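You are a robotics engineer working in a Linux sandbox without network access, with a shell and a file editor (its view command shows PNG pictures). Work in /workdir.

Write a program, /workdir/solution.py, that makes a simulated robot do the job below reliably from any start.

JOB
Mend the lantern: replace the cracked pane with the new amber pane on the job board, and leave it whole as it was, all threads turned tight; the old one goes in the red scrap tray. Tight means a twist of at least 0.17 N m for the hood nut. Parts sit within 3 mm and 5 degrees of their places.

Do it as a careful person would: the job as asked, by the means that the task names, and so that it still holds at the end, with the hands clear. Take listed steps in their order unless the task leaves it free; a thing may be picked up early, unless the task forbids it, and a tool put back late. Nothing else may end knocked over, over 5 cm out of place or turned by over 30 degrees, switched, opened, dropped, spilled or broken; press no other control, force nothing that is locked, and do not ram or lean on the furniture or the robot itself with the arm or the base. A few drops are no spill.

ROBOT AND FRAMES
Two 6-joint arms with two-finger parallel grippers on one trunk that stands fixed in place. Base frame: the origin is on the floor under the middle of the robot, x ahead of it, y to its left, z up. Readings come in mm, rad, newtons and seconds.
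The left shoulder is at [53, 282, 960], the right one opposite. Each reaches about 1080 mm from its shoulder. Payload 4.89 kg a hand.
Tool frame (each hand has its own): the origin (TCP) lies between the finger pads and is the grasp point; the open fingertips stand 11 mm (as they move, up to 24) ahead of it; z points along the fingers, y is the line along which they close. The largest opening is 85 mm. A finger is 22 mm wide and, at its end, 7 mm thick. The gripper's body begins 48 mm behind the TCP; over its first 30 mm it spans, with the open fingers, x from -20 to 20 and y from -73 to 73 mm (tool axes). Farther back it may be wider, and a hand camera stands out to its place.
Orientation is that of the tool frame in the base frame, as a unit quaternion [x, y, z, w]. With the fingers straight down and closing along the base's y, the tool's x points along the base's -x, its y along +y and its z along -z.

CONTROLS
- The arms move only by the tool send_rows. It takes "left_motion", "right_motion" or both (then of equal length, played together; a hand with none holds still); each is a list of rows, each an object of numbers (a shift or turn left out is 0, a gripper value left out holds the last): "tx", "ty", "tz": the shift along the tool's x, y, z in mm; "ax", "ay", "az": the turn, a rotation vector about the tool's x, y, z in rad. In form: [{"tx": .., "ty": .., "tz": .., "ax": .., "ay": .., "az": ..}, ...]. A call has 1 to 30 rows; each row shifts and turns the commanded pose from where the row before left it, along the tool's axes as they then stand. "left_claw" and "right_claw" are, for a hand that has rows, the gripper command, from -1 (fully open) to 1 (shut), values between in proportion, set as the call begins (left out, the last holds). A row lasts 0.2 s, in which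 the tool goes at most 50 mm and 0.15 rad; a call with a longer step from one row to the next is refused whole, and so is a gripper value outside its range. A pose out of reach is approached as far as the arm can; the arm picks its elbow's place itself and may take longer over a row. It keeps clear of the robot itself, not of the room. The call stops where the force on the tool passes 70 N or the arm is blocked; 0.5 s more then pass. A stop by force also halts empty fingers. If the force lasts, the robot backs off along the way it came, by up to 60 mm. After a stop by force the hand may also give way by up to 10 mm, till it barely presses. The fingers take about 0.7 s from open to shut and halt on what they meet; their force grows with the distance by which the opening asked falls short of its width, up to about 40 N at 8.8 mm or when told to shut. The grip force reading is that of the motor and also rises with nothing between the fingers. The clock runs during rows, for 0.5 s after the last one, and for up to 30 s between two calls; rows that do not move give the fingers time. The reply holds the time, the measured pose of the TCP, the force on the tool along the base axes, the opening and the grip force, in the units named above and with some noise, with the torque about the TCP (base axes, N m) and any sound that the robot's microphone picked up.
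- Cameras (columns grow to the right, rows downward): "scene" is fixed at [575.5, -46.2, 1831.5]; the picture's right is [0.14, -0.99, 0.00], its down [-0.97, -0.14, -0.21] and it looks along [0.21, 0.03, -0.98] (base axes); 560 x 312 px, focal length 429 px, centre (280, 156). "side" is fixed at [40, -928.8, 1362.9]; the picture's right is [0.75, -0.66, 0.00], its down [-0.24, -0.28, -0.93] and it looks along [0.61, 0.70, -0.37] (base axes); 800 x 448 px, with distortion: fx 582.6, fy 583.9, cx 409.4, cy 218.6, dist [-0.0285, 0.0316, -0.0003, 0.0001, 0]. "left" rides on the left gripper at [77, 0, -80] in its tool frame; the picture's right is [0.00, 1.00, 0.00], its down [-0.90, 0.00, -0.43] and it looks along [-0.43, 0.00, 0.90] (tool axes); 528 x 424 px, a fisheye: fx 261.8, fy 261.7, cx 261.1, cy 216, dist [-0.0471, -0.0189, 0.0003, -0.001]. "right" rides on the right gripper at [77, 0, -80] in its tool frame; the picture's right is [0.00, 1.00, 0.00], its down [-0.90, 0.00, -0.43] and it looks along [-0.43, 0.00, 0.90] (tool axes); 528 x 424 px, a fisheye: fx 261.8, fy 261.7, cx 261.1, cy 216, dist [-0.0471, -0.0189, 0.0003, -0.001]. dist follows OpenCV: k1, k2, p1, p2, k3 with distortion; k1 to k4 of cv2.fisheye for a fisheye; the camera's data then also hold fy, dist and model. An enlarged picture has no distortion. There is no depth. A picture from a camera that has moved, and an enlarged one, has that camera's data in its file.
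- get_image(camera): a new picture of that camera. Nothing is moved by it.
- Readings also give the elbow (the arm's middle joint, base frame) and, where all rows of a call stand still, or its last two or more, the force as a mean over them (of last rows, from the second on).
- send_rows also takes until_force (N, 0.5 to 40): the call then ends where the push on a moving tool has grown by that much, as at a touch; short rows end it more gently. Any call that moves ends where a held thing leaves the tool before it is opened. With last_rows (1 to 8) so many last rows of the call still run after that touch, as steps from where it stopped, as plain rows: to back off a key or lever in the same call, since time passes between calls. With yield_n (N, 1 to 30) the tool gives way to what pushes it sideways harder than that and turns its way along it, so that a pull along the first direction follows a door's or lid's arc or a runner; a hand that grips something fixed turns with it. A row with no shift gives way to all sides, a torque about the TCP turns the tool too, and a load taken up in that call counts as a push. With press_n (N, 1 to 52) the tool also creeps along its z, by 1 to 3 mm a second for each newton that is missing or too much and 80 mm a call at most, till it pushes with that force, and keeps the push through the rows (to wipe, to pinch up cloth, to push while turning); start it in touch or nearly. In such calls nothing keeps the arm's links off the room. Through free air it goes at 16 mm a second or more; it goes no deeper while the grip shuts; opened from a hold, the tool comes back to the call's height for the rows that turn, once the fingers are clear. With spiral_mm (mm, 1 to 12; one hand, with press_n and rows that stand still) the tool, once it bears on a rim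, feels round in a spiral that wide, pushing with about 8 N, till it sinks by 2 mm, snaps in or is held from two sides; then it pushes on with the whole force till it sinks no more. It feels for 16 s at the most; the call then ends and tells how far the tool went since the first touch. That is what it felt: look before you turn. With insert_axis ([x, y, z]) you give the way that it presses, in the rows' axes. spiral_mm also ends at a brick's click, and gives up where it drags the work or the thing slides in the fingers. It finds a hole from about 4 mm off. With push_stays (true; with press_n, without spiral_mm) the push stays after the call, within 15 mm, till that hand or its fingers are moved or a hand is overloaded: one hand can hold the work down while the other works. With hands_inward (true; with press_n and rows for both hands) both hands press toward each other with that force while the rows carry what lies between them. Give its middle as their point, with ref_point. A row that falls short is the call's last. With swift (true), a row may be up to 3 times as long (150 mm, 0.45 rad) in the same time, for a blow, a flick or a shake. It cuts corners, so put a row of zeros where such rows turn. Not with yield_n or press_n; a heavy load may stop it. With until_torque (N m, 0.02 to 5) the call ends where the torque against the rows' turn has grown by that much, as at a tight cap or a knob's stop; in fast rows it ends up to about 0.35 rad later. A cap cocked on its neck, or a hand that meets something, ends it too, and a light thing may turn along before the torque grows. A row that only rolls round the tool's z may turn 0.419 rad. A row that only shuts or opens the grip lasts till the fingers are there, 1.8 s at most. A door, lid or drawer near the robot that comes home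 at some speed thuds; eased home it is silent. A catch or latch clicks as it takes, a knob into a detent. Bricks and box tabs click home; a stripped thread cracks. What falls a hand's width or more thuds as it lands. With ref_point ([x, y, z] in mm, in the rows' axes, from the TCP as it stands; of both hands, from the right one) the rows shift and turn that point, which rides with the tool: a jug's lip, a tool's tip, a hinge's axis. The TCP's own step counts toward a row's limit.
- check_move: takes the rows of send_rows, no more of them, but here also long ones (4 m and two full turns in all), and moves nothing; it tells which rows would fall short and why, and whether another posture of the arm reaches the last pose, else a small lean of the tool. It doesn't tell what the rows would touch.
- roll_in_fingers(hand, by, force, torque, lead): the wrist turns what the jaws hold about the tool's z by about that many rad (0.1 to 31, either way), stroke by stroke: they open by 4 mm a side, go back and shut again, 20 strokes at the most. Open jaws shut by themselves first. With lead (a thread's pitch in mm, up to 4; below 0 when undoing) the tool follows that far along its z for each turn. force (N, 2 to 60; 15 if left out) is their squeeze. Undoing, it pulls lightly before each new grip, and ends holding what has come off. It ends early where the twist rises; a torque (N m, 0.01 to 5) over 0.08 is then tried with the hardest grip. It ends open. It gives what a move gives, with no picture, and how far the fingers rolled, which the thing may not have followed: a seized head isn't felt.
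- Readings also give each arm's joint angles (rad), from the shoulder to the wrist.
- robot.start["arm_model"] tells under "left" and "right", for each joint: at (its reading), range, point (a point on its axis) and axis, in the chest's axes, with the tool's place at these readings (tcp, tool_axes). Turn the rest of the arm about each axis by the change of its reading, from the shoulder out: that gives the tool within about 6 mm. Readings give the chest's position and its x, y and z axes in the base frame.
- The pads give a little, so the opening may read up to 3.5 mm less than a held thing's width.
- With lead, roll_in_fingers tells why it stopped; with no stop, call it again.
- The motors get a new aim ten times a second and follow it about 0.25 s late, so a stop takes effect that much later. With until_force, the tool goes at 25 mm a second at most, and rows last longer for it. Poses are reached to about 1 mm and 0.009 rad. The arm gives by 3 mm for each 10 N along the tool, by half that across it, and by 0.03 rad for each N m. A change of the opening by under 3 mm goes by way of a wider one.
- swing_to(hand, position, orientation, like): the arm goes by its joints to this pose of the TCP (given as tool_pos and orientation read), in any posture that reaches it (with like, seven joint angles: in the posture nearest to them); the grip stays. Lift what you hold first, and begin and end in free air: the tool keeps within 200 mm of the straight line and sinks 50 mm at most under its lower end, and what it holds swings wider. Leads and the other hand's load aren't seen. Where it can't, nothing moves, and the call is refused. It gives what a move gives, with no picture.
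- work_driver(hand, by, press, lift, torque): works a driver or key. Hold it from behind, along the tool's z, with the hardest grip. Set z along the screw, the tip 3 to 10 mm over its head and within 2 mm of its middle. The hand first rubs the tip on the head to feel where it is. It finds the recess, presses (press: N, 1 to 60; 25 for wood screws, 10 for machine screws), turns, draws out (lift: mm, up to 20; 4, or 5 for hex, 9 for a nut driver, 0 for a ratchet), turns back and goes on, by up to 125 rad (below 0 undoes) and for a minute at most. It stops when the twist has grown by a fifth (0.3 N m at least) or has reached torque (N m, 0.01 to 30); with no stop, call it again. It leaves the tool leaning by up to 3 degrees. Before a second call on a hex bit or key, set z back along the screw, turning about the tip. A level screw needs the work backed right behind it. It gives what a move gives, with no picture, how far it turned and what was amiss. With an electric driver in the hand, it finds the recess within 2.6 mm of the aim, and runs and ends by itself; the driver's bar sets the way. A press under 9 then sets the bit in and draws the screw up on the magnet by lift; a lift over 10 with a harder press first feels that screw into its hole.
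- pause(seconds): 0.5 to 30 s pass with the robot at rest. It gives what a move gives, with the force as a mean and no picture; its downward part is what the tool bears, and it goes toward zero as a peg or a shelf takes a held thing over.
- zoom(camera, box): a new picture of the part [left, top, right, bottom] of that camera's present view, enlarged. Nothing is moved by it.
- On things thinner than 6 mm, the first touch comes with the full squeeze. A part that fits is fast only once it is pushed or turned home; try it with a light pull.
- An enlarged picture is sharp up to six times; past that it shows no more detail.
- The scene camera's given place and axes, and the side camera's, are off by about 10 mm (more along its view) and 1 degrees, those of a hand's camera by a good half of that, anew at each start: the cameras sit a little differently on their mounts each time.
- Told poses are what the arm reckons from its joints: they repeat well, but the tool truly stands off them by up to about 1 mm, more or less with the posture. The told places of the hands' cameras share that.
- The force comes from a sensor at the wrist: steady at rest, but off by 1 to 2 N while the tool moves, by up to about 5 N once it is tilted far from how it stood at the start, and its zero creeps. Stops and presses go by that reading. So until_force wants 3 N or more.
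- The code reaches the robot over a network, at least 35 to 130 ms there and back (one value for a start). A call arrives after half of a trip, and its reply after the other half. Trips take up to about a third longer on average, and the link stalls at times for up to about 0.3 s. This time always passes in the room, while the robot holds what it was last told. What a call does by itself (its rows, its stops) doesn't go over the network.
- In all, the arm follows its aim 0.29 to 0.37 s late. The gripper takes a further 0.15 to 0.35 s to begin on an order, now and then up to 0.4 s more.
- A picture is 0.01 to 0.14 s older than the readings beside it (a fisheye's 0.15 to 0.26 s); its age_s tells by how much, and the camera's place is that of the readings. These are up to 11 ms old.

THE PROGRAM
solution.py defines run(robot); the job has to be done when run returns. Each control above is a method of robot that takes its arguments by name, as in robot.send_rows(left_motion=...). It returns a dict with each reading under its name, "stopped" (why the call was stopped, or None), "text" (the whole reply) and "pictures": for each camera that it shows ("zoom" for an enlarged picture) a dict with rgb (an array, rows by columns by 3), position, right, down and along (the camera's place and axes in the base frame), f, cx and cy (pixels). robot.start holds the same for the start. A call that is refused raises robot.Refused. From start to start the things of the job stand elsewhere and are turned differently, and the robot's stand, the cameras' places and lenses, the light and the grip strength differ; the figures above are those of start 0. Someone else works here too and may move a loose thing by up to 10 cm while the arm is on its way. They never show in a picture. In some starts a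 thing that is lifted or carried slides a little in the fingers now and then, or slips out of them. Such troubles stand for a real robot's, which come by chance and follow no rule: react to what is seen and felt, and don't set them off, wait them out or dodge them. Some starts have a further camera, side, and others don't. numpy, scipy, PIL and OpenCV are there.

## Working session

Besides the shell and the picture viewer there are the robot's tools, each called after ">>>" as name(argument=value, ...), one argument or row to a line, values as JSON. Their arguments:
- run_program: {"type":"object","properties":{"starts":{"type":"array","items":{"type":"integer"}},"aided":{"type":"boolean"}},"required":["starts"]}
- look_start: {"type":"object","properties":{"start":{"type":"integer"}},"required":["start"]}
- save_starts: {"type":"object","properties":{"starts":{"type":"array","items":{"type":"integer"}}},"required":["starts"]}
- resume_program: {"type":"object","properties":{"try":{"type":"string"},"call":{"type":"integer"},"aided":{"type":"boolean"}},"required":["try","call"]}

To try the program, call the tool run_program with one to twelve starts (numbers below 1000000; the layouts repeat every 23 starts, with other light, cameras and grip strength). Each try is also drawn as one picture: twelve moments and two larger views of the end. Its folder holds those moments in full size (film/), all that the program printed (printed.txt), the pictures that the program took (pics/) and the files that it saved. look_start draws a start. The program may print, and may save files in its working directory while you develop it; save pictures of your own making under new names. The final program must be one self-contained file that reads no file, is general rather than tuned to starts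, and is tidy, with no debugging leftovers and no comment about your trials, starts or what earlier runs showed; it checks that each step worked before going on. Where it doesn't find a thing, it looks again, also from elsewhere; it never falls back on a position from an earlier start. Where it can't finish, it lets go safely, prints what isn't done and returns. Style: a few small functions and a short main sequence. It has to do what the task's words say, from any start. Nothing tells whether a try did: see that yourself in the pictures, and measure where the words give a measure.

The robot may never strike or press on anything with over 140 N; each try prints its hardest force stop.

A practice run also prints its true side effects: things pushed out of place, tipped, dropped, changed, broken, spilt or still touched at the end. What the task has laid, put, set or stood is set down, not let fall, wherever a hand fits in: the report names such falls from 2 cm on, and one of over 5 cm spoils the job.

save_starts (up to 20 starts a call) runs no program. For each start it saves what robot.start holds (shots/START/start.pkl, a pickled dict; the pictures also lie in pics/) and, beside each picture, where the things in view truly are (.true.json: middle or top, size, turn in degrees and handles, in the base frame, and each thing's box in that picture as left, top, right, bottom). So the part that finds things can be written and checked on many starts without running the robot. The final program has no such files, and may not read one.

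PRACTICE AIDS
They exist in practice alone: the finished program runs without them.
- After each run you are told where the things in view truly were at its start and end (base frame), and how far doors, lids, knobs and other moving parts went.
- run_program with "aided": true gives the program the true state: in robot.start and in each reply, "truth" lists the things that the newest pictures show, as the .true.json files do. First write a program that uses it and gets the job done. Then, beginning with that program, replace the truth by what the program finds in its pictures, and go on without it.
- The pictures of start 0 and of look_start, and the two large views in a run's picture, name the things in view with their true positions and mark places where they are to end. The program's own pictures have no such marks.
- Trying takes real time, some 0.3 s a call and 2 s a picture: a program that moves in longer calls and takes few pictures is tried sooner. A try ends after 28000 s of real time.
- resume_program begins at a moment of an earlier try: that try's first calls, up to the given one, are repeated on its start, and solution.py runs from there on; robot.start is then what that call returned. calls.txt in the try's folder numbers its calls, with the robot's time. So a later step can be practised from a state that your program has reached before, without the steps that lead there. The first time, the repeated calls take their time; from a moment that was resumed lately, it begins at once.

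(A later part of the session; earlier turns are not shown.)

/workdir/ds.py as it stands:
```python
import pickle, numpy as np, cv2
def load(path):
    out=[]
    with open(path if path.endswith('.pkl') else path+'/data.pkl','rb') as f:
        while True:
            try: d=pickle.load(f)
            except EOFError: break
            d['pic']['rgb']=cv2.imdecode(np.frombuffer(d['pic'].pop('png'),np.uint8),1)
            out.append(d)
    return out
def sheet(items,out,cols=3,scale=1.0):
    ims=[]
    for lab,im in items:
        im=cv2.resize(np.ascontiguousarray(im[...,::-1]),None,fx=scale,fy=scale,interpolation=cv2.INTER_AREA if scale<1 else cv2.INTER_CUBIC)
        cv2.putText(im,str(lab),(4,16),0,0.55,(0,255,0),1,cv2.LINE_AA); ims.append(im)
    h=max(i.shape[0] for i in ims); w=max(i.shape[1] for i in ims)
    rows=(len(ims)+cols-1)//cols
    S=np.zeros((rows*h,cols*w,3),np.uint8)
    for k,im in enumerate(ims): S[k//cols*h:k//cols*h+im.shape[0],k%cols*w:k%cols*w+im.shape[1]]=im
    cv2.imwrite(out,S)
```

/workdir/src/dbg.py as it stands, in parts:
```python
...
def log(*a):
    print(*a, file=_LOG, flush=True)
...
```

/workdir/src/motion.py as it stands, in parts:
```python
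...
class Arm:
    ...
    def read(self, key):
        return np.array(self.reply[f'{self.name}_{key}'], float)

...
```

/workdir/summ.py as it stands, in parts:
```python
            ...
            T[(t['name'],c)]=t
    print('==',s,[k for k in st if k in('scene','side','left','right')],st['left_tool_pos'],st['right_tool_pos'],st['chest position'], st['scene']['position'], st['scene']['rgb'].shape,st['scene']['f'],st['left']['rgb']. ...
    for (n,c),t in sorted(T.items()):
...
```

```bash
cd /workdir; cat > src/geom.py <<'E'
from collections import namedtuple

import cv2
import numpy as np
from scipy.spatial.transform import Rotation

DEG = np.pi / 180


class Trouble(Exception):
    """A step did not work."""


class Dropped(Trouble):
    """The held part has left the fingers."""


# ---------------------------------------------------------------- poses (4 x 4, mm)

def pose(xyz=(0, 0, 0), turn=(0, 0, 0)):
    T = np.eye(4)
    T[:3, :3], T[:3, 3] = Rotation.from_rotvec(turn).as_matrix(), xyz
    return T


def spin(angle):
    return pose(turn=(0, 0, angle))


def pitch(angle):
    return pose(turn=(0, angle, 0))


def lifted(T, height):
    return pose((0, 0, height)) @ T


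def inv(T):
    return np.linalg.inv(T)


def apply(T, points):
    return np.asarray(points, float) @ T[:3, :3].T + T[:3, 3]


def rotvec(T):
    return Rotation.from_matrix(T[:3, :3]).as_rotvec()


def yaw_of(T):
    return np.arctan2(-T[0, 1], T[1, 1])


def distance(A, B):
    return np.linalg.norm((A - B)[:3, 3])
E
cat > src/vision.py <<'E'


# ---------------------------------------------------------------- shapes of the things

class Shape:
    """Edges (rows of point and direction) and convex solids (rows of planes) of a rigid thing."""

    def __init__(self, edges=(), solids=()):
        self.edges, self.solids = np.reshape(edges, (-1, 2, 3)), list(solids)

    def __add__(self, other):
        return Shape([*self.edges, *other.edges], self.solids + other.solids)

    def at(self, T):
        edges = self.edges @ T[:3, :3].T + [T[:3, 3], (0, 0, 0)]
        return Shape(edges, [planes @ inv(T) for planes in self.solids])

    def hides(self, eye, points):
        """Which points lie behind a solid, seen from the eye."""
        hidden = np.zeros(len(points), bool)
        for planes in self.solids:
            depth, slope = points @ planes[:, :3].T + planes[:, 3] + 0.15, (eye - points) @ planes[:, :3].T
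            cut = -depth / np.where(slope == 0, 1e-9, slope)
            hidden |= np.where(slope < 0, cut, 0).max(1, initial=0) < np.where(slope < 0, 1, cut).min(1, initial=1)
        return hidden


def segment(a, b, step=4.0):
    span = np.subtract(b, a)
    n = max(2, int(np.linalg.norm(span) / step))
    return [(a + span * (k + 0.5) / n, span / np.linalg.norm(span)) for k in range(n)]


def outline(dx, dy, z):
    corners = [(dx / 2, dy / 2, z), (-dx / 2, dy / 2, z), (-dx / 2, -dy / 2, z), (dx / 2, -dy / 2, z)]
    return Shape([e for k in range(4) for e in segment(corners[k - 1], corners[k])])


def circle(r, z, n=24):
    turns = np.arange(n) * 2 * np.pi / n
    return Shape([((r * np.cos(a), r * np.sin(a), z), (-np.sin(a), np.cos(a), 0)) for a in turns])


def block(dx, dy, low, high):
    return Shape(solids=[np.array([(1, 0, 0, -dx / 2), (-1, 0, 0, -dx / 2), (0, 1, 0, -dy / 2), (0, -1, 0, -dy / 2),
                                   (0, 0, -1, low), (0, 0, 1, -high)], float)])


def box(dx, dy, low, high):
    uprights = [e for x in (-dx / 2, dx / 2) for y in (-dy / 2, dy / 2) for e in segment((x, y, low), (x, y, high))]
    return block(dx, dy, low, high) + outline(dx, dy, low) + outline(dx, dy, high) + Shape(uprights)


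def cylinder(r, low, high, n=24):
    sides = [(*p[:2] / r, 0, -r) for p in circle(r, 0, n).edges[:, 0]]
    return circle(r, low, n) + circle(r, high, n) + Shape(solids=[np.array(sides + [(0, 0, -1, low), (0, 0, 1, -high)])])


def copies(shape, poses):
    return sum((shape.at(T) for T in poses), Shape())


STUDS = [pose((-50, 50, 0)), pose((50, -50, 0))]
FACES = [spin(k * 90 * DEG) for k in range(4)]
SLOTS = [face @ pose((-50, 0, 16)) for face in FACES]
NUT = cylinder(12.2, 4, 14) + cylinder(7, 0, 4, 16) + circle(3.3, 14, 16) + circle(3.3, 0, 16)
HOOD = box(132, 132, 0, 4) + cylinder(12, 38, 52) + copies(circle(4, 4, 16), STUDS)
KEEPER = (copies(block(20, 120, 0, 10).at(pose((50, 0, 0))), FACES) + copies(circle(3.8, 10, 16), STUDS)
          + outline(120, 120, 10) + outline(120, 120, 0) + outline(80, 80, 10) + outline(80, 80, 0))
PANE = box(4, 88, 0, 115)
TRAY = outline(150, 170, 30) + outline(142, 162, 30)
FRAME = (copies(box(10, 10, 126, 132).at(pose((50, 50, 0))) + outline(4, 88, 131).at(pose((50, 0, 0))), FACES)
         + copies(circle(1.8, 151, 12), STUDS))
CLOSED = HOOD.at(pose((0, 0, 142))) + copies(NUT.at(pose((0, 0, 146))), STUDS)


def gripper(opening):
    finger = block(26, 16, -25, 26).at(pose((0, opening / 2 + 7, 0))) + block(44, 70, -50, -12).at(pose((0, opening / 2 + 37, 0)))
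    return copies(finger, FACES[::2]) + block(76, 150, -120, -48)


# ---------------------------------------------------------------- pictures and fitting

class Picture:
    def __init__(self, data, mount, hand):
        self.data, self.mount, self.hand = data, mount, hand
        self.told = np.eye(4)
        self.told[:3] = np.column_stack([data[key] for key in ('right', 'down', 'along', 'position')])
        self.colours = np.log(cv2.GaussianBlur(data['rgb'].astype(np.float32), (0, 0), 0.8) + 15)
        dy, dx = np.gradient(self.colours, axis=(0, 1))
        self.edges = np.dstack([(dx * dx - dy * dy).sum(2), (2 * dx * dy).sum(2)])

    @property
    def eye(self):
        return (self.told @ self.mount)[:3, 3]

    def project(self, points):
        """Pixels as complex numbers: column + row * 1j."""
        p = apply(inv(self.told @ self.mount), points)
        ray = (p[..., 0] + 1j * p[..., 1]) / np.maximum(p[..., 2], 1)
        if self.data.get('model') == 'fisheye':
            angle = np.minimum(np.arctan(abs(ray)), 1.3)
            ray *= angle * np.polyval([*self.data['dist'][::-1], 1], angle ** 2) / (abs(ray) + 1e-12)
        return ray * self.data['f'] + self.data['cx'] + 1j * self.data['cy']

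    def shows(self, points):
        at, (rows, columns) = self.project(points), self.edges.shape[:2]
        inside = (abs(at.real - columns / 2) < columns / 2 - 4) & (abs(at.imag - rows / 2) < rows / 2 - 4)
        if self.data.get('model') == 'fisheye':
            inside &= abs(at - columns / 2 - 0.5j * rows) < columns / 2 - 6
        return inside & ~self.hand.hides(self.eye, points)

    def lines(self, edges, shift=0):
        """Pixels of edge points, and the edges' normals in the picture."""
        at = self.project(edges[:, 0] + shift)
        along = self.project(edges[:, 0] + edges[:, 1] + shift) - at
        return at, 1j * along / (abs(along) + 1e-9)


def sample(image, at):
    return cv2.remap(image, at.real.astype(np.float32), at.imag.astype(np.float32), cv2.INTER_LINEAR)


def across(field, at, normal):
    """Strength of the edges that run square to a normal."""
    e, twice = sample(field, at), normal * normal
    return e[..., 0] * twice.real + e[..., 1] * twice.imag


def match(picture, shape, reach):
    """For the visible edge points: the nearest clear edge in the picture and how well it agrees (0 to 1)."""
    own = shape.edges[~shape.hides(picture.eye, shape.edges[:, 0])]
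    edges = own[picture.shows(own[:, 0])]
    if len(edges) < 8:
        return None
    at, normal = picture.lines(edges)
    scale = picture.data['f'] / np.linalg.norm(edges[:, 0] - picture.eye, axis=1)[:, None]
    width = np.maximum(reach * scale, 0.8)
    offsets = np.arange(-np.ceil(2.5 * width.max()) - 1, np.ceil(2.5 * width.max()) + 1.1, 0.5)
    strength = np.sqrt(np.maximum(across(picture.edges, at[:, None] + normal[:, None] * offsets, normal[:, None]), 0))
    before, here, after = strength[:, :-4], strength[:, 2:-2], strength[:, 4:]
    peak = offsets[2:-2] + 0.5 * (after - before) / np.maximum(2 * here - before - after, 1e-6)
    is_peak = (here >= strength[:, 1:-3]) & (here >= strength[:, 3:-1]) & (here > np.maximum(before, after))
    agree = is_peak * here ** 2 / (here ** 2 + 0.04 ** 2) * np.exp(-0.5 * (peak / width) ** 2)
    best = np.arange(len(at)), agree.argmax(1)
    return Match(edges[:, 0], at + normal * peak[best], normal / scale[:, 0], agree[best],
                 agree[best].sum() / max(len(edges), 0.6 * len(own)))


Match = namedtuple('Match', 'points pixels normals weights score')


def fit(pictures, shape, guess, spread, axes=None, mount_spread=(), reaches=(3, 2, 1.4, 1, 0.7, 0.5, 0.35, 0.35)):
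    """The pose near a guess that lays a shape's edges on those in the pictures, and its score.

    spread is the doubt in the guess (three shifts and three turns about axes); with a mount_spread
    the camera's seat on the hand is fitted along with it.
    """
    axes = pose(guess[:3, 3]) if axes is None else axes
    doubt, seat = np.array([*spread, *mount_spread], float), pictures[0].mount.copy()

    def motion(x):
        if len(mount_spread):
            pictures[0].mount[:] = seat @ pose(*(x * doubt)[6:].reshape(2, 3))
        return axes @ pose(*(x * doubt)[:6].reshape(2, 3)) @ inv(axes)

    def errors(x):
        T = motion(x) @ inv(start)
        return np.concatenate([((p.project(apply(T, m.points)) - m.pixels) * m.normals.conj()).real * np.sqrt(m.weights)
                               for p, m in pairs])

    x = np.zeros(len(doubt))
    for reach in reaches:
        start = motion(x)
        placed = shape.at(start @ guess)
        pairs = [(p, m) for p in pictures if (m := match(p, placed, reach))]
        if not pairs:
            return guess, 0.0
        noise, error = 2 * reach, errors(x)
        slopes = np.array([errors(x + step) - error for step in 0.01 * np.eye(len(x))]) / 0.01 / noise
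        x -= np.linalg.solve(slopes @ slopes.T + np.eye(len(x)), slopes @ error / noise + x)
    return motion(x) @ guess, np.mean([m.score for _, m in pairs])


def search(picture, shape, guess, extent, turns, step):
    """The poses, shifted and turned on the level from a guess, whose edges agree best with the picture."""
    xs, ys = (np.arange(-(e // step), e // step + 1) * step for e in extent)
    shifts = np.stack(np.meshgrid(xs, ys, 0, indexing='ij'), -1).reshape(-1, 1, 3)
    field = picture.edges / (np.linalg.norm(picture.edges, axis=2, keepdims=True) + 0.05 ** 2)
    field = cv2.GaussianBlur(field, (0, 0), 0.35 * step * picture.data['f'] / np.linalg.norm(guess[:3, 3] - picture.eye))
    poses = [pose(guess[:3, 3], (0, 0, a)) @ pose(-guess[:3, 3]) @ guess for a in turns]
    scores = []
    for T in poses:
        placed = shape.at(T)
        edges = placed.edges[~placed.hides(picture.eye, placed.edges[:, 0])]
        edges = edges[::len(edges) // 60 + 1]
        scores.append(np.concatenate([across(field, *picture.lines(edges, part)).mean(1)
                                      for part in np.array_split(shifts, len(shifts) // 2000 + 1)]))
    turn, best = np.argmax(scores, 0), np.max(scores, 0).reshape(len(xs), len(ys))
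    peaks = np.flatnonzero(best == cv2.dilate(best, np.ones((5, 5))))
    return [pose(shifts[k, 0]) @ poses[turn[k]] for k in peaks[np.argsort(-best.flat[peaks])[:4]]]
E
cat > vt.py <<'E'
import sys, time, glob
exec(open('/workdir/src/geom.py').read()); exec(open('/workdir/src/vision.py').read())
from ds import *
np.set_printoptions(suppress=True, precision=2, linewidth=200)
def pic(d, mount): return Picture(d['pic'], mount, gripper(d['opening']).at(d['tool']))
def draw(p, shape, T, scale=1, reach=0.35):
    im=cv2.resize(p.data['rgb'],None,fx=scale,fy=scale,interpolation=cv2.INTER_CUBIC)
    m=match(p,shape.at(T),reach)
    if m:
        for a,w in zip(p.project(m.points),m.weights):
            c=(0,255,0) if w>0.4 else (0,120,255)
            cv2.circle(im,(int(((a.real+0.5)*scale-0.5)*16),int(((a.imag+0.5)*scale-0.5)*16)),14,c,-1,cv2.LINE_AA,4)
    return im
def truths(d,name):
    return [t for t in d['truth'] or [] if t['name']==name]
def tpose(t):
    c=t.get('centre',t.get('top')); z=t['foot_top_z'][0] if 'centre' in t else c[2]-4
    return pose((c[0],c[1],z),(0,0,(t['yaw']+90)*DEG))
def show(T): return np.r_[T[:3,3],rotvec(T)/DEG]
RUNS=sorted(glob.glob('/workdir/runs/01[567]_*'))
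LEVEL=(10,10,10,1e-4,1e-4,0.1); MOUNT=(5,5,5,.01,.01,.01)
E
cat > t1.py <<'E'
from vt import *
D=load('runs/016_start4')
out=[]
for arm in ('left','right'):
    V=[d for d in D if d['tag']=='calib' and d['arm']==arm]
    F0=lifted(tpose(truths(V[0],'lantern hood')[0]),-142)
    mount=np.eye(4); P=[pic(d,mount) for d in V]
    t=time.time()
    F,s=fit(P,CLOSED,F0,LEVEL,mount_spread=MOUNT,reaches=(5,5,4,3,2,1.4,1,.7,.5,.35,.35))
    print(arm,show(F)-show(F0),s,show(mount),time.time()-t)
    out+=[(arm,draw(p,CLOSED,F,2)[130:800,200:800]) for p in P[:1]+P[2:4]]
sheet(out,'v/a.png',3)
E
python3 t1.py
```

```text
left [ 2.26  0.56  2.64 -0.   -0.    0.58] 0.6725759159216093 [ 2.9  -1.07 -6.11  0.2   0.03 -0.38] 0.11316633224487305
right [ 0.21  0.01  4.25 -0.   -0.   -0.36] 0.649935460337144 [ 2.98 -1.43 -5.44 -0.04  0.03  0.27] 0.11292695999145508
```

View /workdir/v/a.png

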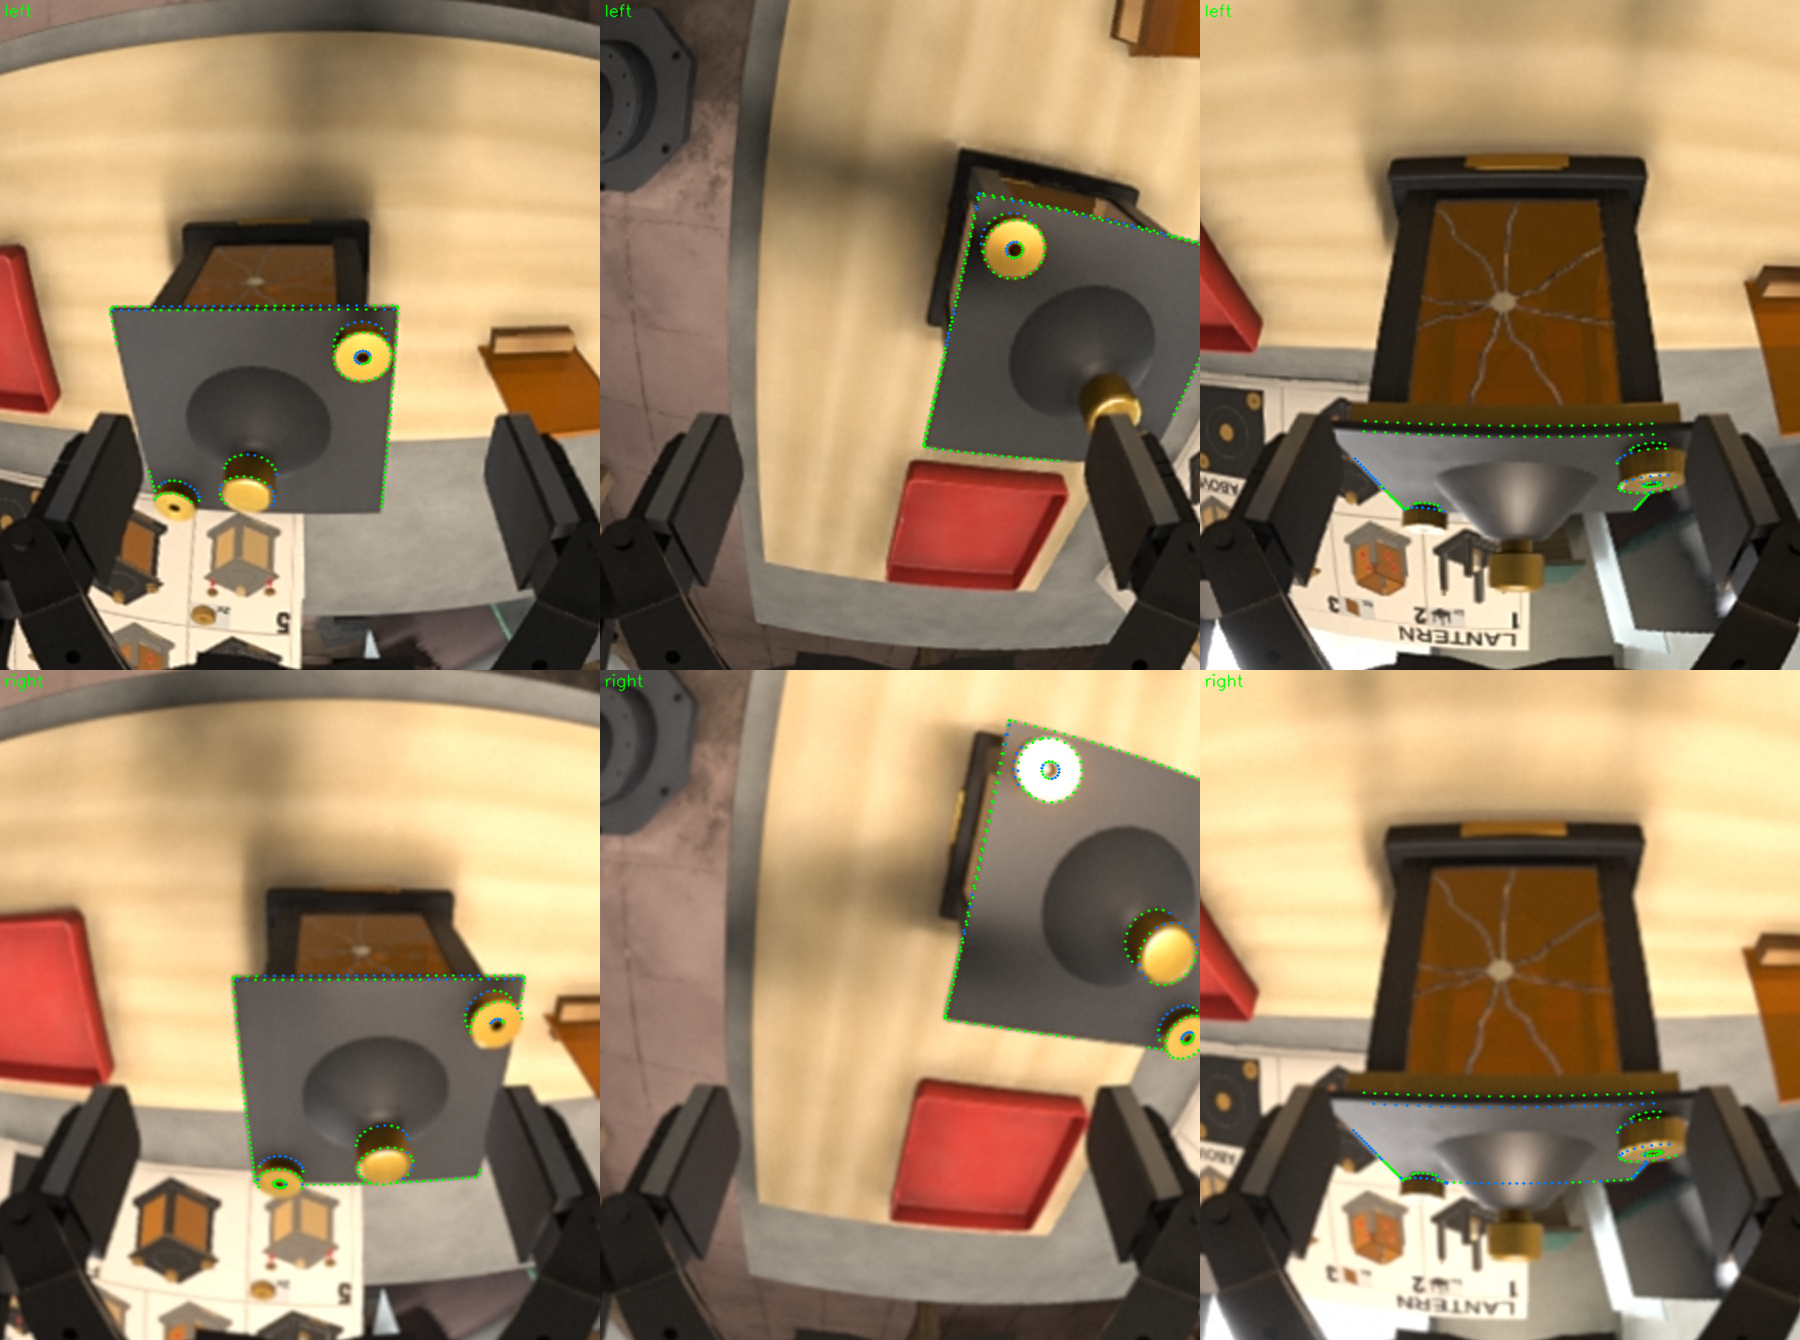

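```bash
cd /workdir; sed -i 's/block(76, 150, -120, -48)/block(44, 150, -80, -48)/' src/vision.py; cat > t1.py <<'E'
from vt import *
for run in RUNS:
  D=load(run); line=run[-9:]
  for arm in ('left','right'):
    V=[d for d in D if d['tag']=='calib' and d['arm']==arm]
    F0=lifted(tpose(truths(V[0],'lantern hood')[0]),-142)
    mount=np.eye(4); P=[pic(d,mount) for d in V]
    F,s=fit(P,CLOSED,F0,LEVEL,mount_spread=MOUNT,reaches=(5,5,4,4,3,3,2,2,1.4,1,1,.7,.7,.5,.5,.35,.35))
    line+=f" | {(show(F)-show(F0))[[0,1,2,5]]} {s:.2f} {show(mount)}"
  print(line)
E
python3 t1.py
```

```text
15_start2 | [ 1.67 -1.4   1.17  0.48] 0.69 [ 3.52  0.45 -4.98 -0.09  0.39 -0.89] | [ 0.91 -0.11  3.53 -0.24] 0.72 [-1.36  0.86 -2.51  0.16  0.75  0.02]
6_start17 | [ 1.33 -0.02  1.95  0.17] 0.70 [ 0.7  -1.13  4.79  0.02  0.43 -0.04] | [ 0.19  0.18  3.58 -0.31] 0.64 [ 2.04  6.47 -5.25  0.24 -0.13 -0.51]
16_start3 | [-0.32 -1.73  1.18 -0.19] 0.71 [-3.54  2.52 -7.29 -0.66  0.17  0.07] | [ 0.38  0.38  2.49 -0.23] 0.71 [-8.19  6.4   3.45  0.6   0.2   0.13]
16_start4 | [2.22 0.46 2.56 0.5 ] 0.67 [ 3.05 -1.29 -6.04  0.15 -0.02 -0.34] | [ 0.15  0.26  3.84 -0.22] 0.63 [ 2.82 -1.77 -5.15 -0.08  0.09  0.12]
16_start7 | [ 1.73 -1.15  2.26  0.42] 0.69 [ 3.33  2.01  3.7   0.4   0.12 -0.79] | [ 0.22  0.55  3.01 -0.19] 0.65 [ 2.07 -1.48 -4.74  0.21 -0.76  0.02]
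7_start10 | [ 1.31 -1.43  2.23  0.12] 0.65 [ 2.41  4.53 -7.41 -0.7  -0.2  -0.44] | [ 0.54 -0.73  2.98 -0.6 ] 0.71 [-0.74  4.13 -7.79 -0.16 -0.4   0.71]
7_start11 | [-1.07  0.3   1.94  0.07] 0.65 [-2.26  4.07  2.25  0.15  0.18 -0.05] | [ 0.38 -1.12  2.96 -0.03] 0.73 [  3.96  -1.43 -19.13  -0.05  -0.32  -0.32]
7_start12 | [  2.06  -0.15 -19.4    0.53] 0.35 [  0.62 -14.08  24.22  -0.09   0.53  -0.65] | [ 0.48 -0.74  2.25 -0.3 ] 0.70 [ 4.65  2.93 -6.7  -0.37  0.09  0.05]
7_start13 | [-0.01 -0.83  1.02  0.38] 0.68 [-1.11  3.44 14.71 -0.06  0.55  0.  ] | [ 1.24  0.14  3.02 -0.02] 0.70 [-2.22 -0.22  5.93  0.19  0.1  -0.16]
7_start14 | [-0.48  0.28  3.01  0.53] 0.65 [ 1.55  0.84 -0.78  0.06  0.7  -0.57] | [0.69 0.02 3.55 0.04] 0.69 [-0.22  2.81 -3.83 -0.23  0.1  -0.09]
7_start15 | [ 1.35 -0.02  2.1   0.11] 0.63 [ 5.34  1.79 12.9  -0.27  0.1  -0.14] | [-0.45 -0.75  2.55 -0.28] 0.71 [  2.99   6.24 -17.35  -0.06  -0.44   0.25]
7_start16 | [-1.24 -0.57  1.89  0.2 ] 0.69 [-4.75 -0.26 -3.71  0.23  0.11  0.3 ] | [ 1.18 -1.09  3.85 -0.34] 0.68 [ 5.15 -1.8  10.26 -0.09 -0.24  0.08]
7_start20 | [1.32 1.92 1.74 0.4 ] 0.68 [-8.93  0.52 -5.12 -0.1   0.   -0.24] | [ 0.17 -1.12  3.25 -0.61] 0.67 [ 4.65 -0.05  2.18 -0.39 -0.44  0.42]
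17_start5 | [-0.08  0.85  1.27  0.07] 0.72 [ 1.94  6.65  2.33 -0.55  0.22 -0.28] | [-0.29 -0.87  2.54 -0.34] 0.69 [-3.49  5.6  -6.45 -0.   -0.14 -0.11]
17_start6 | [1.74 0.38 2.11 0.31] 0.63 [-1.01  7.36 -0.93  0.37 -1.02 -0.36] | [ 0.09  0.26  3.3  -0.36] 0.63 [ 4.29  1.44 -1.21  0.71  0.04  0.16]
17_start8 | [0.36 0.65 1.78 0.27] 0.65 [-2.33 -2.2  -0.24  0.27 -0.25  0.06] | [-0.68  1.49 -5.7   0.86] 0.55 [ 1.74 -5.44 13.67  0.69 -0.15 -0.73]
17_start9 | [ 0.95 -0.59  2.93  0.17] 0.65 [ -4.14   0.43 -10.37   0.82  -0.13   0.12] | [ 0.79  0.29  2.6  -0.16] 0.71 [  0.34   1.   -10.66  -0.23  -0.56  -0.15]
```

```bash
cd /workdir; python3 - <<'E'
s=open('src/vision.py').read()
a=s.index("def fit(pictures"); b=s.index("def search(")
s=s[:a]+'''def fit(picture, shape, guess, doubt, axes=None, reaches=(3, 2, 1.4, 1, 0.7, 0.5, 0.35, 0.35)):
    """The pose near a guess that lays a shape's edges on the picture's, and its score.

    The doubt in the guess is three shifts and three turns, along and about the given axes.
    """
    axes = pose(guess[:3, 3]) if axes is None else axes

    def moved(x):
        return axes @ pose(*(x * doubt).reshape(2, 3)) @ inv(axes) @ guess

    def errors(x):
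        return ((picture.project(apply(moved(x), points)) - found.pixels) * found.normals.conj()).real * found.weights ** 0.5

    x = np.zeros(6)
    for reach in reaches:
        found = match(picture, shape.at(moved(x)), reach)
        if found is None:
            return guess, 0.0
        points, error, noise = apply(inv(moved(x)), found.points), None, 2 * reach
        error = errors(x) / noise
        slopes = np.array([errors(x + step) / noise - error for step in 0.01 * np.eye(6)]) / 0.01
        x -= np.linalg.solve(slopes @ slopes.T + np.eye(6), slopes @ error + x)
    return moved(x), found.score


'''+s[b:]
s=s.replace("points, error, noise = apply(inv(moved(x)), found.points), None, 2 * reach","points, noise = apply(inv(moved(x)), found.points), 2 * reach")
open('src/vision.py','w').write(s)
E
cat > t2.py <<'E'
from vt import *
for run in RUNS:
  D=load(run)
  for d in [d for d in D if d['tag']=='overview']:
    F0=lifted(tpose(truths(d,'lantern hood')[0]),-142)
    p=pic(d,np.eye(4)); t=time.time()
    C=search(p,CLOSED,pose((800,0,755)),(200,400),np.arange(-90,90,6)*DEG,5)
    R=[fit(p,CLOSED,c,(10,10,20,.01,.01,.1),reaches=(4,4,3,3,2,2,1.4,1,.7,.5)) for c in C]
    print(run[-9:],d['arm'][0],f'{time.time()-t:.1f}s',' | '.join(f"{(show(T)-show(F0))[[0,1,2,5]].round(0)} {s:.2f}" for T,s in R))
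E
python3 t2.py
```

```text
15_start2 l 1.8s [ 2. -8. -5. -1.] 0.78 | [ -28. -188.   -4.  -89.] 0.42 | [-195. -355.   -8.   33.] 0.14 | [-138.  360.    1.  -91.] 0.32
15_start2 r 1.6s [ 3. -4. -1. -0.] 0.77 | [-166.  296.    0.   68.] 0.20 | [-136.  292.   -4.   -1.] 0.34 | [ -28. -249.    3.   90.] 0.30
6_start17 l 1.5s [ 0. -4.  5. -0.] 0.79 | [143. -48.   5. -82.] 0.43 | [ -26. -228.   -9.    0.] 0.47 | [-124.  198.   -1.   -0.] 0.31
6_start17 r 1.6s [ 2. -2. -1. -1.] 0.68 | [ -50. -298.   10.  -92.] 0.27 | [-126. -295.   12.   -1.] 0.40 | [-137.  287.  -19.   88.] 0.26
16_start3 l 1.6s [ -4.  -0. -10.  -0.] 0.76 | [126. -26.   1. -84.] 0.41 | [-144.  349.   -2.  -91.] 0.33 | [ -33. -208.   -4.  -89.] 0.48
16_start3 r 1.6s [-4.  9.  1.  0.] 0.77 | [-145.  295.  -10.  -89.] 0.37 | [-120.  302.   -2.   63.] 0.20 | [-129.  276.   -3.  -33.] 0.15
16_start4 l 1.6s [ 8. -4. -3. -0.] 0.78 | [ -21. -203.  -18.   -0.] 0.49 | [-187. -353.  -10.   32.] 0.16 | [-138.  366.    2.  -91.] 0.30
16_start4 r 1.6s [ 3. -3. -1. -0.] 0.75 | [-169.  307.    0.   67.] 0.17 | [-145.  308.    3.   58.] 0.15 | [-140.  305.   -5.   -1.] 0.34
16_start7 l 1.6s [ 1. -6.  4. -1.] 0.75 | [ -31. -189.  -11.   -1.] 0.49 | [-175. -329.   -5.   29.] 0.16 | [-154. -336.   -3.   39.] 0.13
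16_start7 r 1.7s [ 6.  4. -0. -0.] 0.67 | [-178.  340.    0.   62.] 0.17 | [-124.  396.   -5.   57.] 0.13 | [ -26. -225.    1.   90.] 0.33
7_start10 l 1.6s [ -5.  -4. -11.  -1.] 0.79 | [-144.  366.   -2.  -91.] 0.30 | [ -38. -188.    0.  -91.] 0.38 | [-197. -350.   -7.   35.] 0.11
7_start10 r 1.5s [-2.  4. -8.  0.] 0.79 | [-145.  303.  -10.  -91.] 0.35 | [-157.  296.    1.   65.] 0.22 | [-113.  338.   -1.   50.] 0.21
7_start11 l 1.6s [-5.  1.  1. -0.] 0.74 | [-194. -352.   -6.   33.] 0.15 | [-37.  -1.  -3.   2.] 0.40 | [ -32. -199.  -15.  -91.] 0.46
7_start11 r 1.6s [  9.  -2. -12.  -0.] 0.74 | [-152.  293.    4.   62.] 0.21 | [-135.  293.   -4.   -1.] 0.38 | [-120.  353.   -5.   60.] 0.18
7_start12 l 1.6s [ 5. -4. 11. -0.] 0.78 | [ -18. -206.  -11.  -88.] 0.47 | [-34.  -5.   9.   1.] 0.44 | [-188. -363.   -9.   29.] 0.16
7_start12 r 1.5s [-1. -6. -7. -0.] 0.77 | [-152.  290.   -7.  -86.] 0.32 | [-162.  300.   -2.   66.] 0.19 | [-149.  311.   -3.   57.] 0.19
7_start13 l 1.5s [-10.  -4.  12.  -0.] 0.79 | [ -30. -207.  -10.  -89.] 0.49 | [-186. -357.   -5.  -56.] 0.13 | [-44.  -4.  11.   1.] 0.39
7_start13 r 1.6s [0. 3. 7. 0.] 0.75 | [-143.  320.  -10.  -90.] 0.35 | [ -20. -256.  -17.  -90.] 0.47 | [-125.  324.   -1.   57.] 0.19
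7_start14 l 1.6s [-2. -6.  1. -0.] 0.77 | [-38.  -6.  -0.   0.] 0.40 | [-195. -355.   -5.   31.] 0.14 | [ -30. -196.    3.  -90.] 0.38
7_start14 r 1.5s [-2.  1. -3. -0.] 0.76 | [-151.  301.    5.   64.] 0.23 | [-125.  348.    3.   58.] 0.15 | [ -37. -247.   -4.  -90.] 0.30
7_start15 l 1.5s [-8. -8. 11. -0.] 0.72 | [ -35. -192.   -7.   -0.] 0.50 | [-159. -342.    1.   36.] 0.15 | [ -58. -175.    6.  -91.] 0.33
7_start15 r 1.5s [ -0.  -2. -17.   0.] 0.69 | [-142.  301.   -3.   -1.] 0.41 | [-191.  313.   -1.   64.] 0.19 | [-130.  380.   -7.   47.] 0.14
7_start16 l 1.5s [ 2.  3. -2.  0.] 0.78 | [-145.  359.   -6.  -91.] 0.30 | [ -22. -210.   -2.  -90.] 0.46 | [-212. -385.   -3.   34.] 0.10
7_start16 r 1.6s [-2. -3. 12. -0.] 0.73 | [-110.  301.    4.   59.] 0.21 | [ -28. -272.   -8.  -91.] 0.33 | [-149.  299.   -7.  -88.] 0.35
7_start20 l 1.5s [ 3. 10. -4.  0.] 0.78 | [-156. -504.  -10.   39.] 0.18 | [-124.  206.   -2.    0.] 0.32 | [-173. -475.    8.  -50.] 0.18
7_start20 r 1.5s [-3. -2.  5. -0.] 0.69 | [ -37. -278.   -2.  -89.] 0.31 | [ -40. -303.    0.  -90.] 0.31 | [-79. 279.   2.  42.] 0.17
17_start5 l 1.5s [-12.  -3.  -2.  -0.] 0.77 | [ -42. -183.   10.  -90.] 0.42 | [-150.  370.   -2.  -91.] 0.33 | [-200. -350.   -5.   32.] 0.15
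17_start5 r 1.5s [-2.  4. -7. -0.] 0.76 | [-145.  306.    1.   59.] 0.17 | [-145.  318.  -16.  -89.] 0.33 | [-27. -42.  -6.  73.] 0.24
17_start6 l 1.5s [-1.  9. -3.  0.] 0.76 | [-201. -337.   -8.  -52.] 0.10 | [ -30. -173.    6.  -89.] 0.44 | [  95. -314.   -2.  -13.] 0.12
17_start6 r 1.4s [ 4. -4.  3. -0.] 0.73 | [-138.  295.    2.   -1.] 0.34 | [-167.  300.    5.   67.] 0.20 | [ -25. -250.    1.   89.] 0.28
17_start8 l 1.5s [ 5.  4.  2. -0.] 0.79 | [ -27. -184.    7.  -90.] 0.44 | [-34.   4.   1.   0.] 0.35 | [ -47. -177.   -0.  -89.] 0.36
17_start8 r 1.4s [ 2.  3. 10.  0.] 0.73 | [-146.  317.   -5.  -89.] 0.35 | [-148.  318.    6.   59.] 0.18 | [ -28. -249.   -0.  -89.] 0.32
17_start9 l 1.5s [11.  4. -5.  0.] 0.70 | [ -21. -179.  -15.  -90.] 0.47 | [-183. -330.  -11.   30.] 0.15 | [-195. -301.    7.  -53.] 0.10
17_start9 r 1.5s [ 3.  4. -8. -0.] 0.73 | [-178.  325.   -1.   64.] 0.19 | [-141.  308.    5.   -1.] 0.39 | [-155.  377.   -5.   59.] 0.13
```

```bash
cd /workdir; cat >> vt.py <<'E'
from scipy.optimize import least_squares
def calib(D,arm,mode='corners',n=3):
    V=[d for d in D if d['tag']=='overview' and d['arm']==arm]+[d for d in D if d['tag']=='calib' and d['arm']==arm][:n]
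    F0=lifted(tpose(truths(V[1],'lantern hood')[0]),-142)
    mount=np.eye(4); P=[pic(d,mount) for d in V]
    pts=np.array([(0,0,146.)]) if mode=='centre' else np.array([(x,y,146.) for x in(-60,60) for y in (-60,60)])
    G=[max((fit(p,CLOSED,c,(10,10,20,.01,.01,.1),reaches=(4,4,3,3,2,2,1.4,1,.7,.5,.35)) for c in search(p,CLOSED,F0,(30,30),np.arange(-1,2)*3*DEG,4)[:2]),key=lambda r:r[1])[0] for p in P]
    F=F0
    for it in range(2):
        C=[apply(inv(p.told@mount)@g,pts) for p,g in zip(P,G)]
        def res(x):
            M=pose(x[:3],x[3:6]/100); T=pose((x[6],x[7],755),(0,0,x[8]/100))
            return np.r_[np.concatenate([(apply(p.told@M,c)-apply(T,pts)).ravel() for p,c in zip(P,C)]),x[:3]/50,x[3:6]/5]
        r=least_squares(res,[0,0,0,0,0,0,*F0[:2,3],0]); x=r.x
        mount[:]=pose(x[:3],x[3:6]/100); F=pose((x[6],x[7],755),(0,0,x[8]/100))
        G=[fit(p,CLOSED,F,(3,3,5,.01,.01,.03),pose(apply(F,(0,0,146))),reaches=(1.4,1,.7,.5,.35,.35))[0] for p in P]
    return mount,F,F0,np.abs(r.fun[:-6]).max()
E
cat > t3.py <<'E'
from vt import *
for mode in ('corners','centre'):
  S=[]
  for run in RUNS:
    D=load(run); line=run[-9:]
    for arm in ('left','right'):
        mount,F,F0,worst=calib(D,arm,mode)
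        line+=f" | {(show(F)-show(F0))[[0,1,5]]} {worst:.2f}"
        for d in [d for d in D if d['tag']=='nut_held_zoom' and d['arm']==arm][:1]:
            p=pic(d,mount); T=d['tool']; g=pose(apply(T,(0,0,18))-(0,0,8.5))
            N,s=fit(p,NUT,g,(3,3,3,.01,.01,1e-4)); q=apply(inv(T),N[:3,3]+(0,0,9))
            line+=f" nut {q} {s:.2f}"; S.append([arm=='left',*q])
        for d in [d for d in D if d['tag']=='keeper_held' and d['arm']==arm][:1]:
            p=pic(d,mount); T=d['tool']; g=T@inv(hand:=pose((0,50,7.5))@pitch(np.pi)@pose((0,0,-18)))
            N,s=fit(p,KEEPER,g,(3,3,3,.02,.02,.02),T); q=show(inv(T)@N@inv(inv(T)@g)@pose((0,0,0)))
            line+=f" keeper {q} {s:.2f}"
    if mode=='corners': print(line)
  S=np.array(S); print(mode,[(S[S[:,0]==k,1:].mean(0),S[S[:,0]==k,1:].std(0)) for k in (1,0)])
E
python3 t3.py
```

```text
15_start2 | [ 1.45 -2.71 -0.39] 0.96 nut [-1.7  -0.58 17.23] 0.86 keeper [-1.93 -0.73 -0.85  0.59 -0.05  0.48] 0.70 | [0.93 0.2  0.02] 0.61 nut [-2.06  0.69 18.65] 0.90
6_start17 | [1.66 0.96 0.72] 1.10 nut [-2.31  0.86 18.46] 0.96 keeper [-1.55  0.24 -0.84 -0.08 -0.19 -0.72] 0.69 | [0.08 1.36 0.17] 1.53
16_start3 | [ 2.51 26.75 13.22] 5.74 nut [ 0.09  0.16 16.77] 0.28 keeper [-0.01  0.55  0.26 -0.02 -0.27  0.57] 0.20 | [0.27 1.35 0.24] 1.91 nut [-1.23  0.27 19.2 ] 0.96
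16_start4 | [ 2.26 -0.48 -0.14] 1.19 nut [-2.79  1.18 15.73] 0.83 keeper [-1.22  0.31 -0.24  0.41  0.01 -0.02] 0.62 | [0.25 0.84 0.03] 0.84 nut [-2.1   0.72 19.15] 0.93
16_start7 | [ 1.45 -2.16 -0.33] 0.82 keeper [-0.93 -0.44 -0.91  0.22  0.25  0.35] 0.68 | [0.18 1.56 0.23] 1.61 nut [-0.64  0.82 18.84] 0.93
7_start10 | [ 2.04 -0.63  0.61] 1.18 nut [-3.16  0.37 16.61] 0.90 keeper [-1.11 -0.52 -0.73  0.29 -0.26 -0.55] 0.65 | [0.23 1.01 0.43] 1.41 nut [-1.03  0.7  19.89] 0.92
7_start11 | [-0.66  0.75  0.36] 1.01 nut [ 0.46  0.55 18.19] 0.91 keeper [ 0.44  0.72 -0.77  0.37  0.11 -0.37] 0.63 | [-4.42  9.1   4.55] 5.54 nut [-0.    0.5  18.08] 0.29
7_start12 | [ 1.06 -1.63 -0.24] 1.19 nut [-1.76 -0.5  17.76] 0.90 keeper [-0.24 -0.88 -0.57  0.15  0.11  0.19] 0.76 | [0.41 0.   0.09] 1.09 nut [-1.84  0.14 19.21] 0.89
7_start13 | [-0.23 -1.77 -0.31] 0.62 nut [-1.54 -0.28 16.74] 0.89 keeper [ 1.01 -0.61 -0.79  0.21 -0.6   0.13] 0.69 | [1.31 0.43 0.08] 0.83 nut [-2.66  0.49 19.48] 0.93
7_start14 | [-0.69 -0.94 -0.32] 0.96 nut [-0.97  0.5  17.5 ] 0.92 keeper [ 0.43  0.2  -1.19  0.07 -0.33  0.14] 0.67 | [0.79 0.48 0.21] 0.92 nut [-0.88 -0.02 19.55] 0.92
7_start15 | [ 1.43 -0.23 -0.11] 0.78 keeper [-0.86  1.65 -1.22  0.32  0.08  0.1 ] 0.62 | [-0.59  0.29  0.39] 0.99 nut [-0.21  1.04 18.59] 0.94
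7_start16 | [-0.94 -0.02  0.45] 1.26 nut [-0.81 -0.44 17.55] 0.89 keeper [ 1.2  -0.63 -1.33  0.41  0.08 -0.48] 0.72 | [ 1.2   0.45 -0.  ] 4.93 nut [-1.1   2.94 16.17] 0.88
7_start20 | [1.65 2.42 0.67] 0.62 nut [-0.69  1.87 18.21] 0.96 keeper [ 0.67  1.25 -0.14  0.43 -0.38 -0.56] 0.73 | [ 0.06 -0.13 -0.08] 0.56
17_start5 | [0.28 1.66 0.58] 0.38 | [-0.44  0.27  0.29] 0.98 nut [-0.67  0.49 17.87] 0.97
17_start6 | [ 1.73 -0.04  0.02] 0.63 nut [ 1.02  0.9  16.87] 0.32 keeper [-1.22  0.85 -0.97  1.   -0.02  0.31] 0.57 | [0.14 0.94 0.02] 0.71 nut [-0.54  1.42 18.88] 0.95
17_start8 | [ 0.08 -0.57 -0.69] 1.19 nut [-1.73  2.27 17.01] 0.91 keeper [ 0.37  1.48 -1.45  0.45  0.09  0.48] 0.71 | [-0.18  0.83  0.23] 1.10 nut [-1.08  0.5  19.1 ] 0.95
17_start9 | [ 0.95 -1.46 -0.31] 1.67 keeper [-1.09 -0.52 -0.49  0.28  0.22  0.2 ] 0.58 | [0.8  0.87 0.1 ] 0.75 nut [-1.56  0.62 18.5 ] 0.95
corners [(array([-1.22,  0.53, 17.28]), array([1.19, 0.86, 0.74])), (array([-1.17,  0.75, 18.74]), array([0.72, 0.68, 0.86]))]
centre [(array([-1.08,  0.64, 17.42]), array([1.24, 0.9 , 0.74])), (array([-0.78,  0.74, 18.89]), array([0.82, 0.44, 0.85]))]
```

```bash
cd /workdir; cat > t4.py <<'E'
from vt import *
for run in ('runs/017_start8','runs/017_start9','runs/016_start4'):
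    D=load(run)
    for arm in ('left','right'):
        mount,F,F0,worst=calib(D,arm)
        print(run,arm,show(mount))
        V=[d for d in D if d['tag'] in('overview','calib') and d['arm']==arm]
        for d in V:
            p=pic(d,mount); A=pose(apply(F,(0,0,146)))
            G,s=fit(p,CLOSED,F,(3,3,5,.02,.02,.03),A,reaches=(2,1.4,1,.7,.5,.35,.35))
            told=inv(d['tool'])@p.told
            print('   ',show(inv(A)@G@inv(F)@A),f'{s:.2f}', d['tool'][:3,3], show(told))
E
python3 t4.py; python3 - <<'E'
from ds import *
out=[]
for r in ('runs/017_start8','runs/017_start9'):
    D=load(r)
    out+=[(d['tag'],d['pic']['rgb']) for d in D if d['tag']=='nut_held_zoom'][:1]
    out+=[(d['tag'],cv2.resize(d['pic']['rgb'][220:424,130:400],None,fx=2,fy=2)) for d in D if d['tag'] in('cracked_held','spare')]
sheet([(a,np.clip((b/255.)**0.6*255,0,255).astype(np.uint8)) for a,b in out],'v/a.png',3)
E
```

```text
runs/017_start8 left [-0.94 -3.41  1.08  0.16 -0.63  0.77]
    [ 0.34 -0.41 -0.82 -0.34 -0.07 -0.3 ] 0.78 [ 720.5   60.3 1107.3] [ 76.3    1.05 -80.3  -20.03 -19.85  88.34]
    [ 0.04  0.09  0.1  -0.14  0.02  0.08] 0.66 [ 740.6   30.6 1022.6] [ 76.2    0.75 -80.1  -20.03 -19.85  88.32]
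    [-0.3   0.01  0.11  0.26 -0.25  0.07] 0.77 [ 740.5   30.5 1022.6] [ 75.89  -0.66 -80.2  -20.08 -19.97  88.37]
    [-0.04  0.31  0.57 -0.05  0.08  0.15] 0.75 [ 740.5   30.4 1022.7] [ 77.71   0.68 -79.98 -19.96 -19.96  88.35]
    [ 1.12  0.48  0.68  0.31 -0.56  0.16] 0.53 [706.    0.5 930.7] [ 76.21   0.71 -79.26 -20.04 -19.9   88.47]
    [-0.55 -0.24 -0.28  0.14 -0.12  0.43] 0.63 [822.5 127.8 961.2] [ 77.23   0.98 -80.21 -19.96 -19.99  88.27]
runs/017_start8 right [ 1.86 -5.37  8.11  0.09 -0.27 -0.1 ]
    [ 0.13  0.76 -0.68  0.31 -0.18  0.16] 0.74 [ 720.1 -159.7 1107.8] [ 77.4    0.2  -80.8  -20.02 -19.91  88.37]
    [ 0.26 -0.46  0.09 -0.14 -0.14 -0.09] 0.67 [ 739.8  -29.7 1022.7] [ 77.5    0.1  -80.9  -20.01 -19.91  88.37]
    [-0.05 -0.27  0.09  0.34 -0.33 -0.13] 0.71 [ 739.7  -29.6 1022.7] [ 76.98   0.9  -80.98 -20.06 -20.07  88.36]
    [-0.29  0.    0.37 -0.17 -0.34  0.03] 0.76 [ 739.7  -29.4 1022.8] [ 77.25  -0.63 -81.   -19.96 -19.93  88.28]
    [ 1.1  -0.28  1.13 -0.01 -0.65  0.11] 0.55 [706.3   0.6 931. ] [ 77.28   0.12 -80.81 -20.06 -19.91  88.32]
    [-0.4   0.34  0.7   0.14 -0.09  0.01] 0.72 [ 822.3 -127.2  961.4] [ 76.72   0.79 -80.48 -20.08 -20.05  88.36]
runs/017_start9 left [-3.13 -1.54 -8.17  0.63 -0.36  0.47]
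    [ 0.34 -0.95 -1.15 -0.3  -0.45 -0.02] 0.71 [ 719.7   59.8 1107.9] [ 76.8   -0.8  -79.9  -19.95 -20.04  88.44]
    [ 0.04  0.13  0.36 -0.17 -0.06 -0.09] 0.68 [ 740.   -19.8 1022.9] [ 76.8   -1.   -80.   -19.95 -20.03  88.42]
    [-0.46  0.29  0.26  0.13 -0.19  0.01] 0.72 [ 740.   -19.8 1023.2] [ 77.72  -0.17 -80.2  -19.91 -19.94  88.41]
    [ 0.23  0.48  0.32 -0.16 -0.13  0.1 ] 0.74 [ 739.8  -19.8 1022.8] [ 76.1    0.01 -80.1  -19.97 -20.02  88.45]
    [ 0.35  1.12  1.2   0.02 -0.46  0.19] 0.56 [705.7 -50.4 931. ] [ 76.64  -0.93 -79.96 -20.01 -19.97  88.46]
    [-0.34 -0.12  0.46  0.21  0.16  0.3 ] 0.61 [822.2  77.4 961.2] [ 75.73  -0.52 -80.07 -19.98 -19.86  88.42]
runs/017_start9 right [ 0.13 -0.71 -8.62 -0.39 -0.45 -0.43]
    [ 0.04  0.26 -0.25 -0.36  0.2  -0.09] 0.73 [ 719.8 -160.  1107.8] [ 76.4    0.4  -80.6  -19.98 -19.99  88.46]
    [ 0.01 -0.24  0.2   0.06 -0.03 -0.04] 0.73 [ 740.   -80.  1023.4] [ 76.6    0.4  -80.6  -19.96 -19.97  88.47]
    [-0.02 -0.04 -0.13  0.35 -0.18  0.08] 0.75 [ 740.   -79.9 1023.4] [ 76.26  -0.42 -80.6  -19.98 -19.96  88.43]
    [-0.05  0.02  0.2  -0.03 -0.01  0.05] 0.77 [ 740.   -79.7 1022.9] [ 77.65   0.46 -80.6  -19.99 -20.01  88.39]
    [ 0.32  0.03  0.86 -0.09 -0.41  0.19] 0.61 [705.7 -50.2 931.5] [ 76.52   0.43 -80.13 -19.9  -19.97  88.4 ]
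    [-0.58  0.44  0.38 -0.05 -0.23 -0.02] 0.74 [ 822.2 -177.4  961.6] [ 76.4   -0.21 -80.32 -20.01 -20.    88.44]
runs/016_start4 left [ 3.82 -2.54 -4.29  0.09 -0.22  0.16]
    [ 0.41 -0.56 -0.84 -0.24 -0.15 -0.21] 0.78 [ 719.5   60.  1107.7] [ 75.6    0.   -80.3  -20.02 -20.02  88.53]
    [ 0.    0.1   0.23 -0.15  0.03 -0.04] 0.68 [ 740.    30.2 1023. ] [ 75.4    0.1  -80.   -20.01 -20.04  88.52]
    [-0.39  0.07  0.13  0.06 -0.13  0.1 ] 0.75 [ 739.9   30.1 1023. ] [ 76.89  -1.53 -79.88 -20.09 -20.14  88.46]
    [ 0.    0.39  0.43 -0.02 -0.19  0.14] 0.78 [ 739.8   29.9 1023.2] [ 76.76   1.62 -80.1  -19.94 -19.96  88.42]
    [-1.13  0.34  1.59  0.01 -0.23  0.55] 0.56 [705.9   0.4 930.7] [ 75.56  -0.23 -79.5  -20.11 -19.98  88.42]
    [-0.75 -0.69  0.15  0.13  0.09  0.25] 0.69 [822.8 127.3 961.3] [ 76.43   1.29 -79.92 -19.92 -19.97  88.5 ]
runs/016_start4 right [ 2.56 -4.18 -2.08 -0.27  0.17 -0.08]
    [ 0.1   0.71 -0.45  0.09  0.15  0.15] 0.76 [ 719.6 -159.4 1108. ] [ 77.3    0.55 -80.7  -20.02 -19.96  88.43]
    [ 0.14 -0.38  0.   -0.08 -0.05 -0.09] 0.66 [ 739.8  -29.7 1022.9] [ 77.3    0.45 -80.9  -20.02 -19.96  88.47]
    [ 0.03 -0.24  0.05  0.48 -0.34 -0.03] 0.71 [ 739.7  -29.7 1023. ] [ 76.5    0.16 -80.78 -20.02 -20.11  88.43]
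    [-0.26 -0.05  0.31 -0.16 -0.05 -0.01] 0.75 [ 739.6  -29.4 1023.1] [ 77.5   -0.06 -80.8  -19.95 -19.97  88.47]
    [ 0.6   0.08  1.19  0.26 -0.85 -0.1 ] 0.43 [705.6   0.2 931.3] [ 76.6    0.83 -80.63 -19.98 -20.01  88.42]
    [-0.63  0.53  0.8   0.12 -0.12 -0.08] 0.69 [ 822.5 -127.1  961.6] [ 75.95   0.46 -80.35 -20.   -20.02  88.4 ]
```

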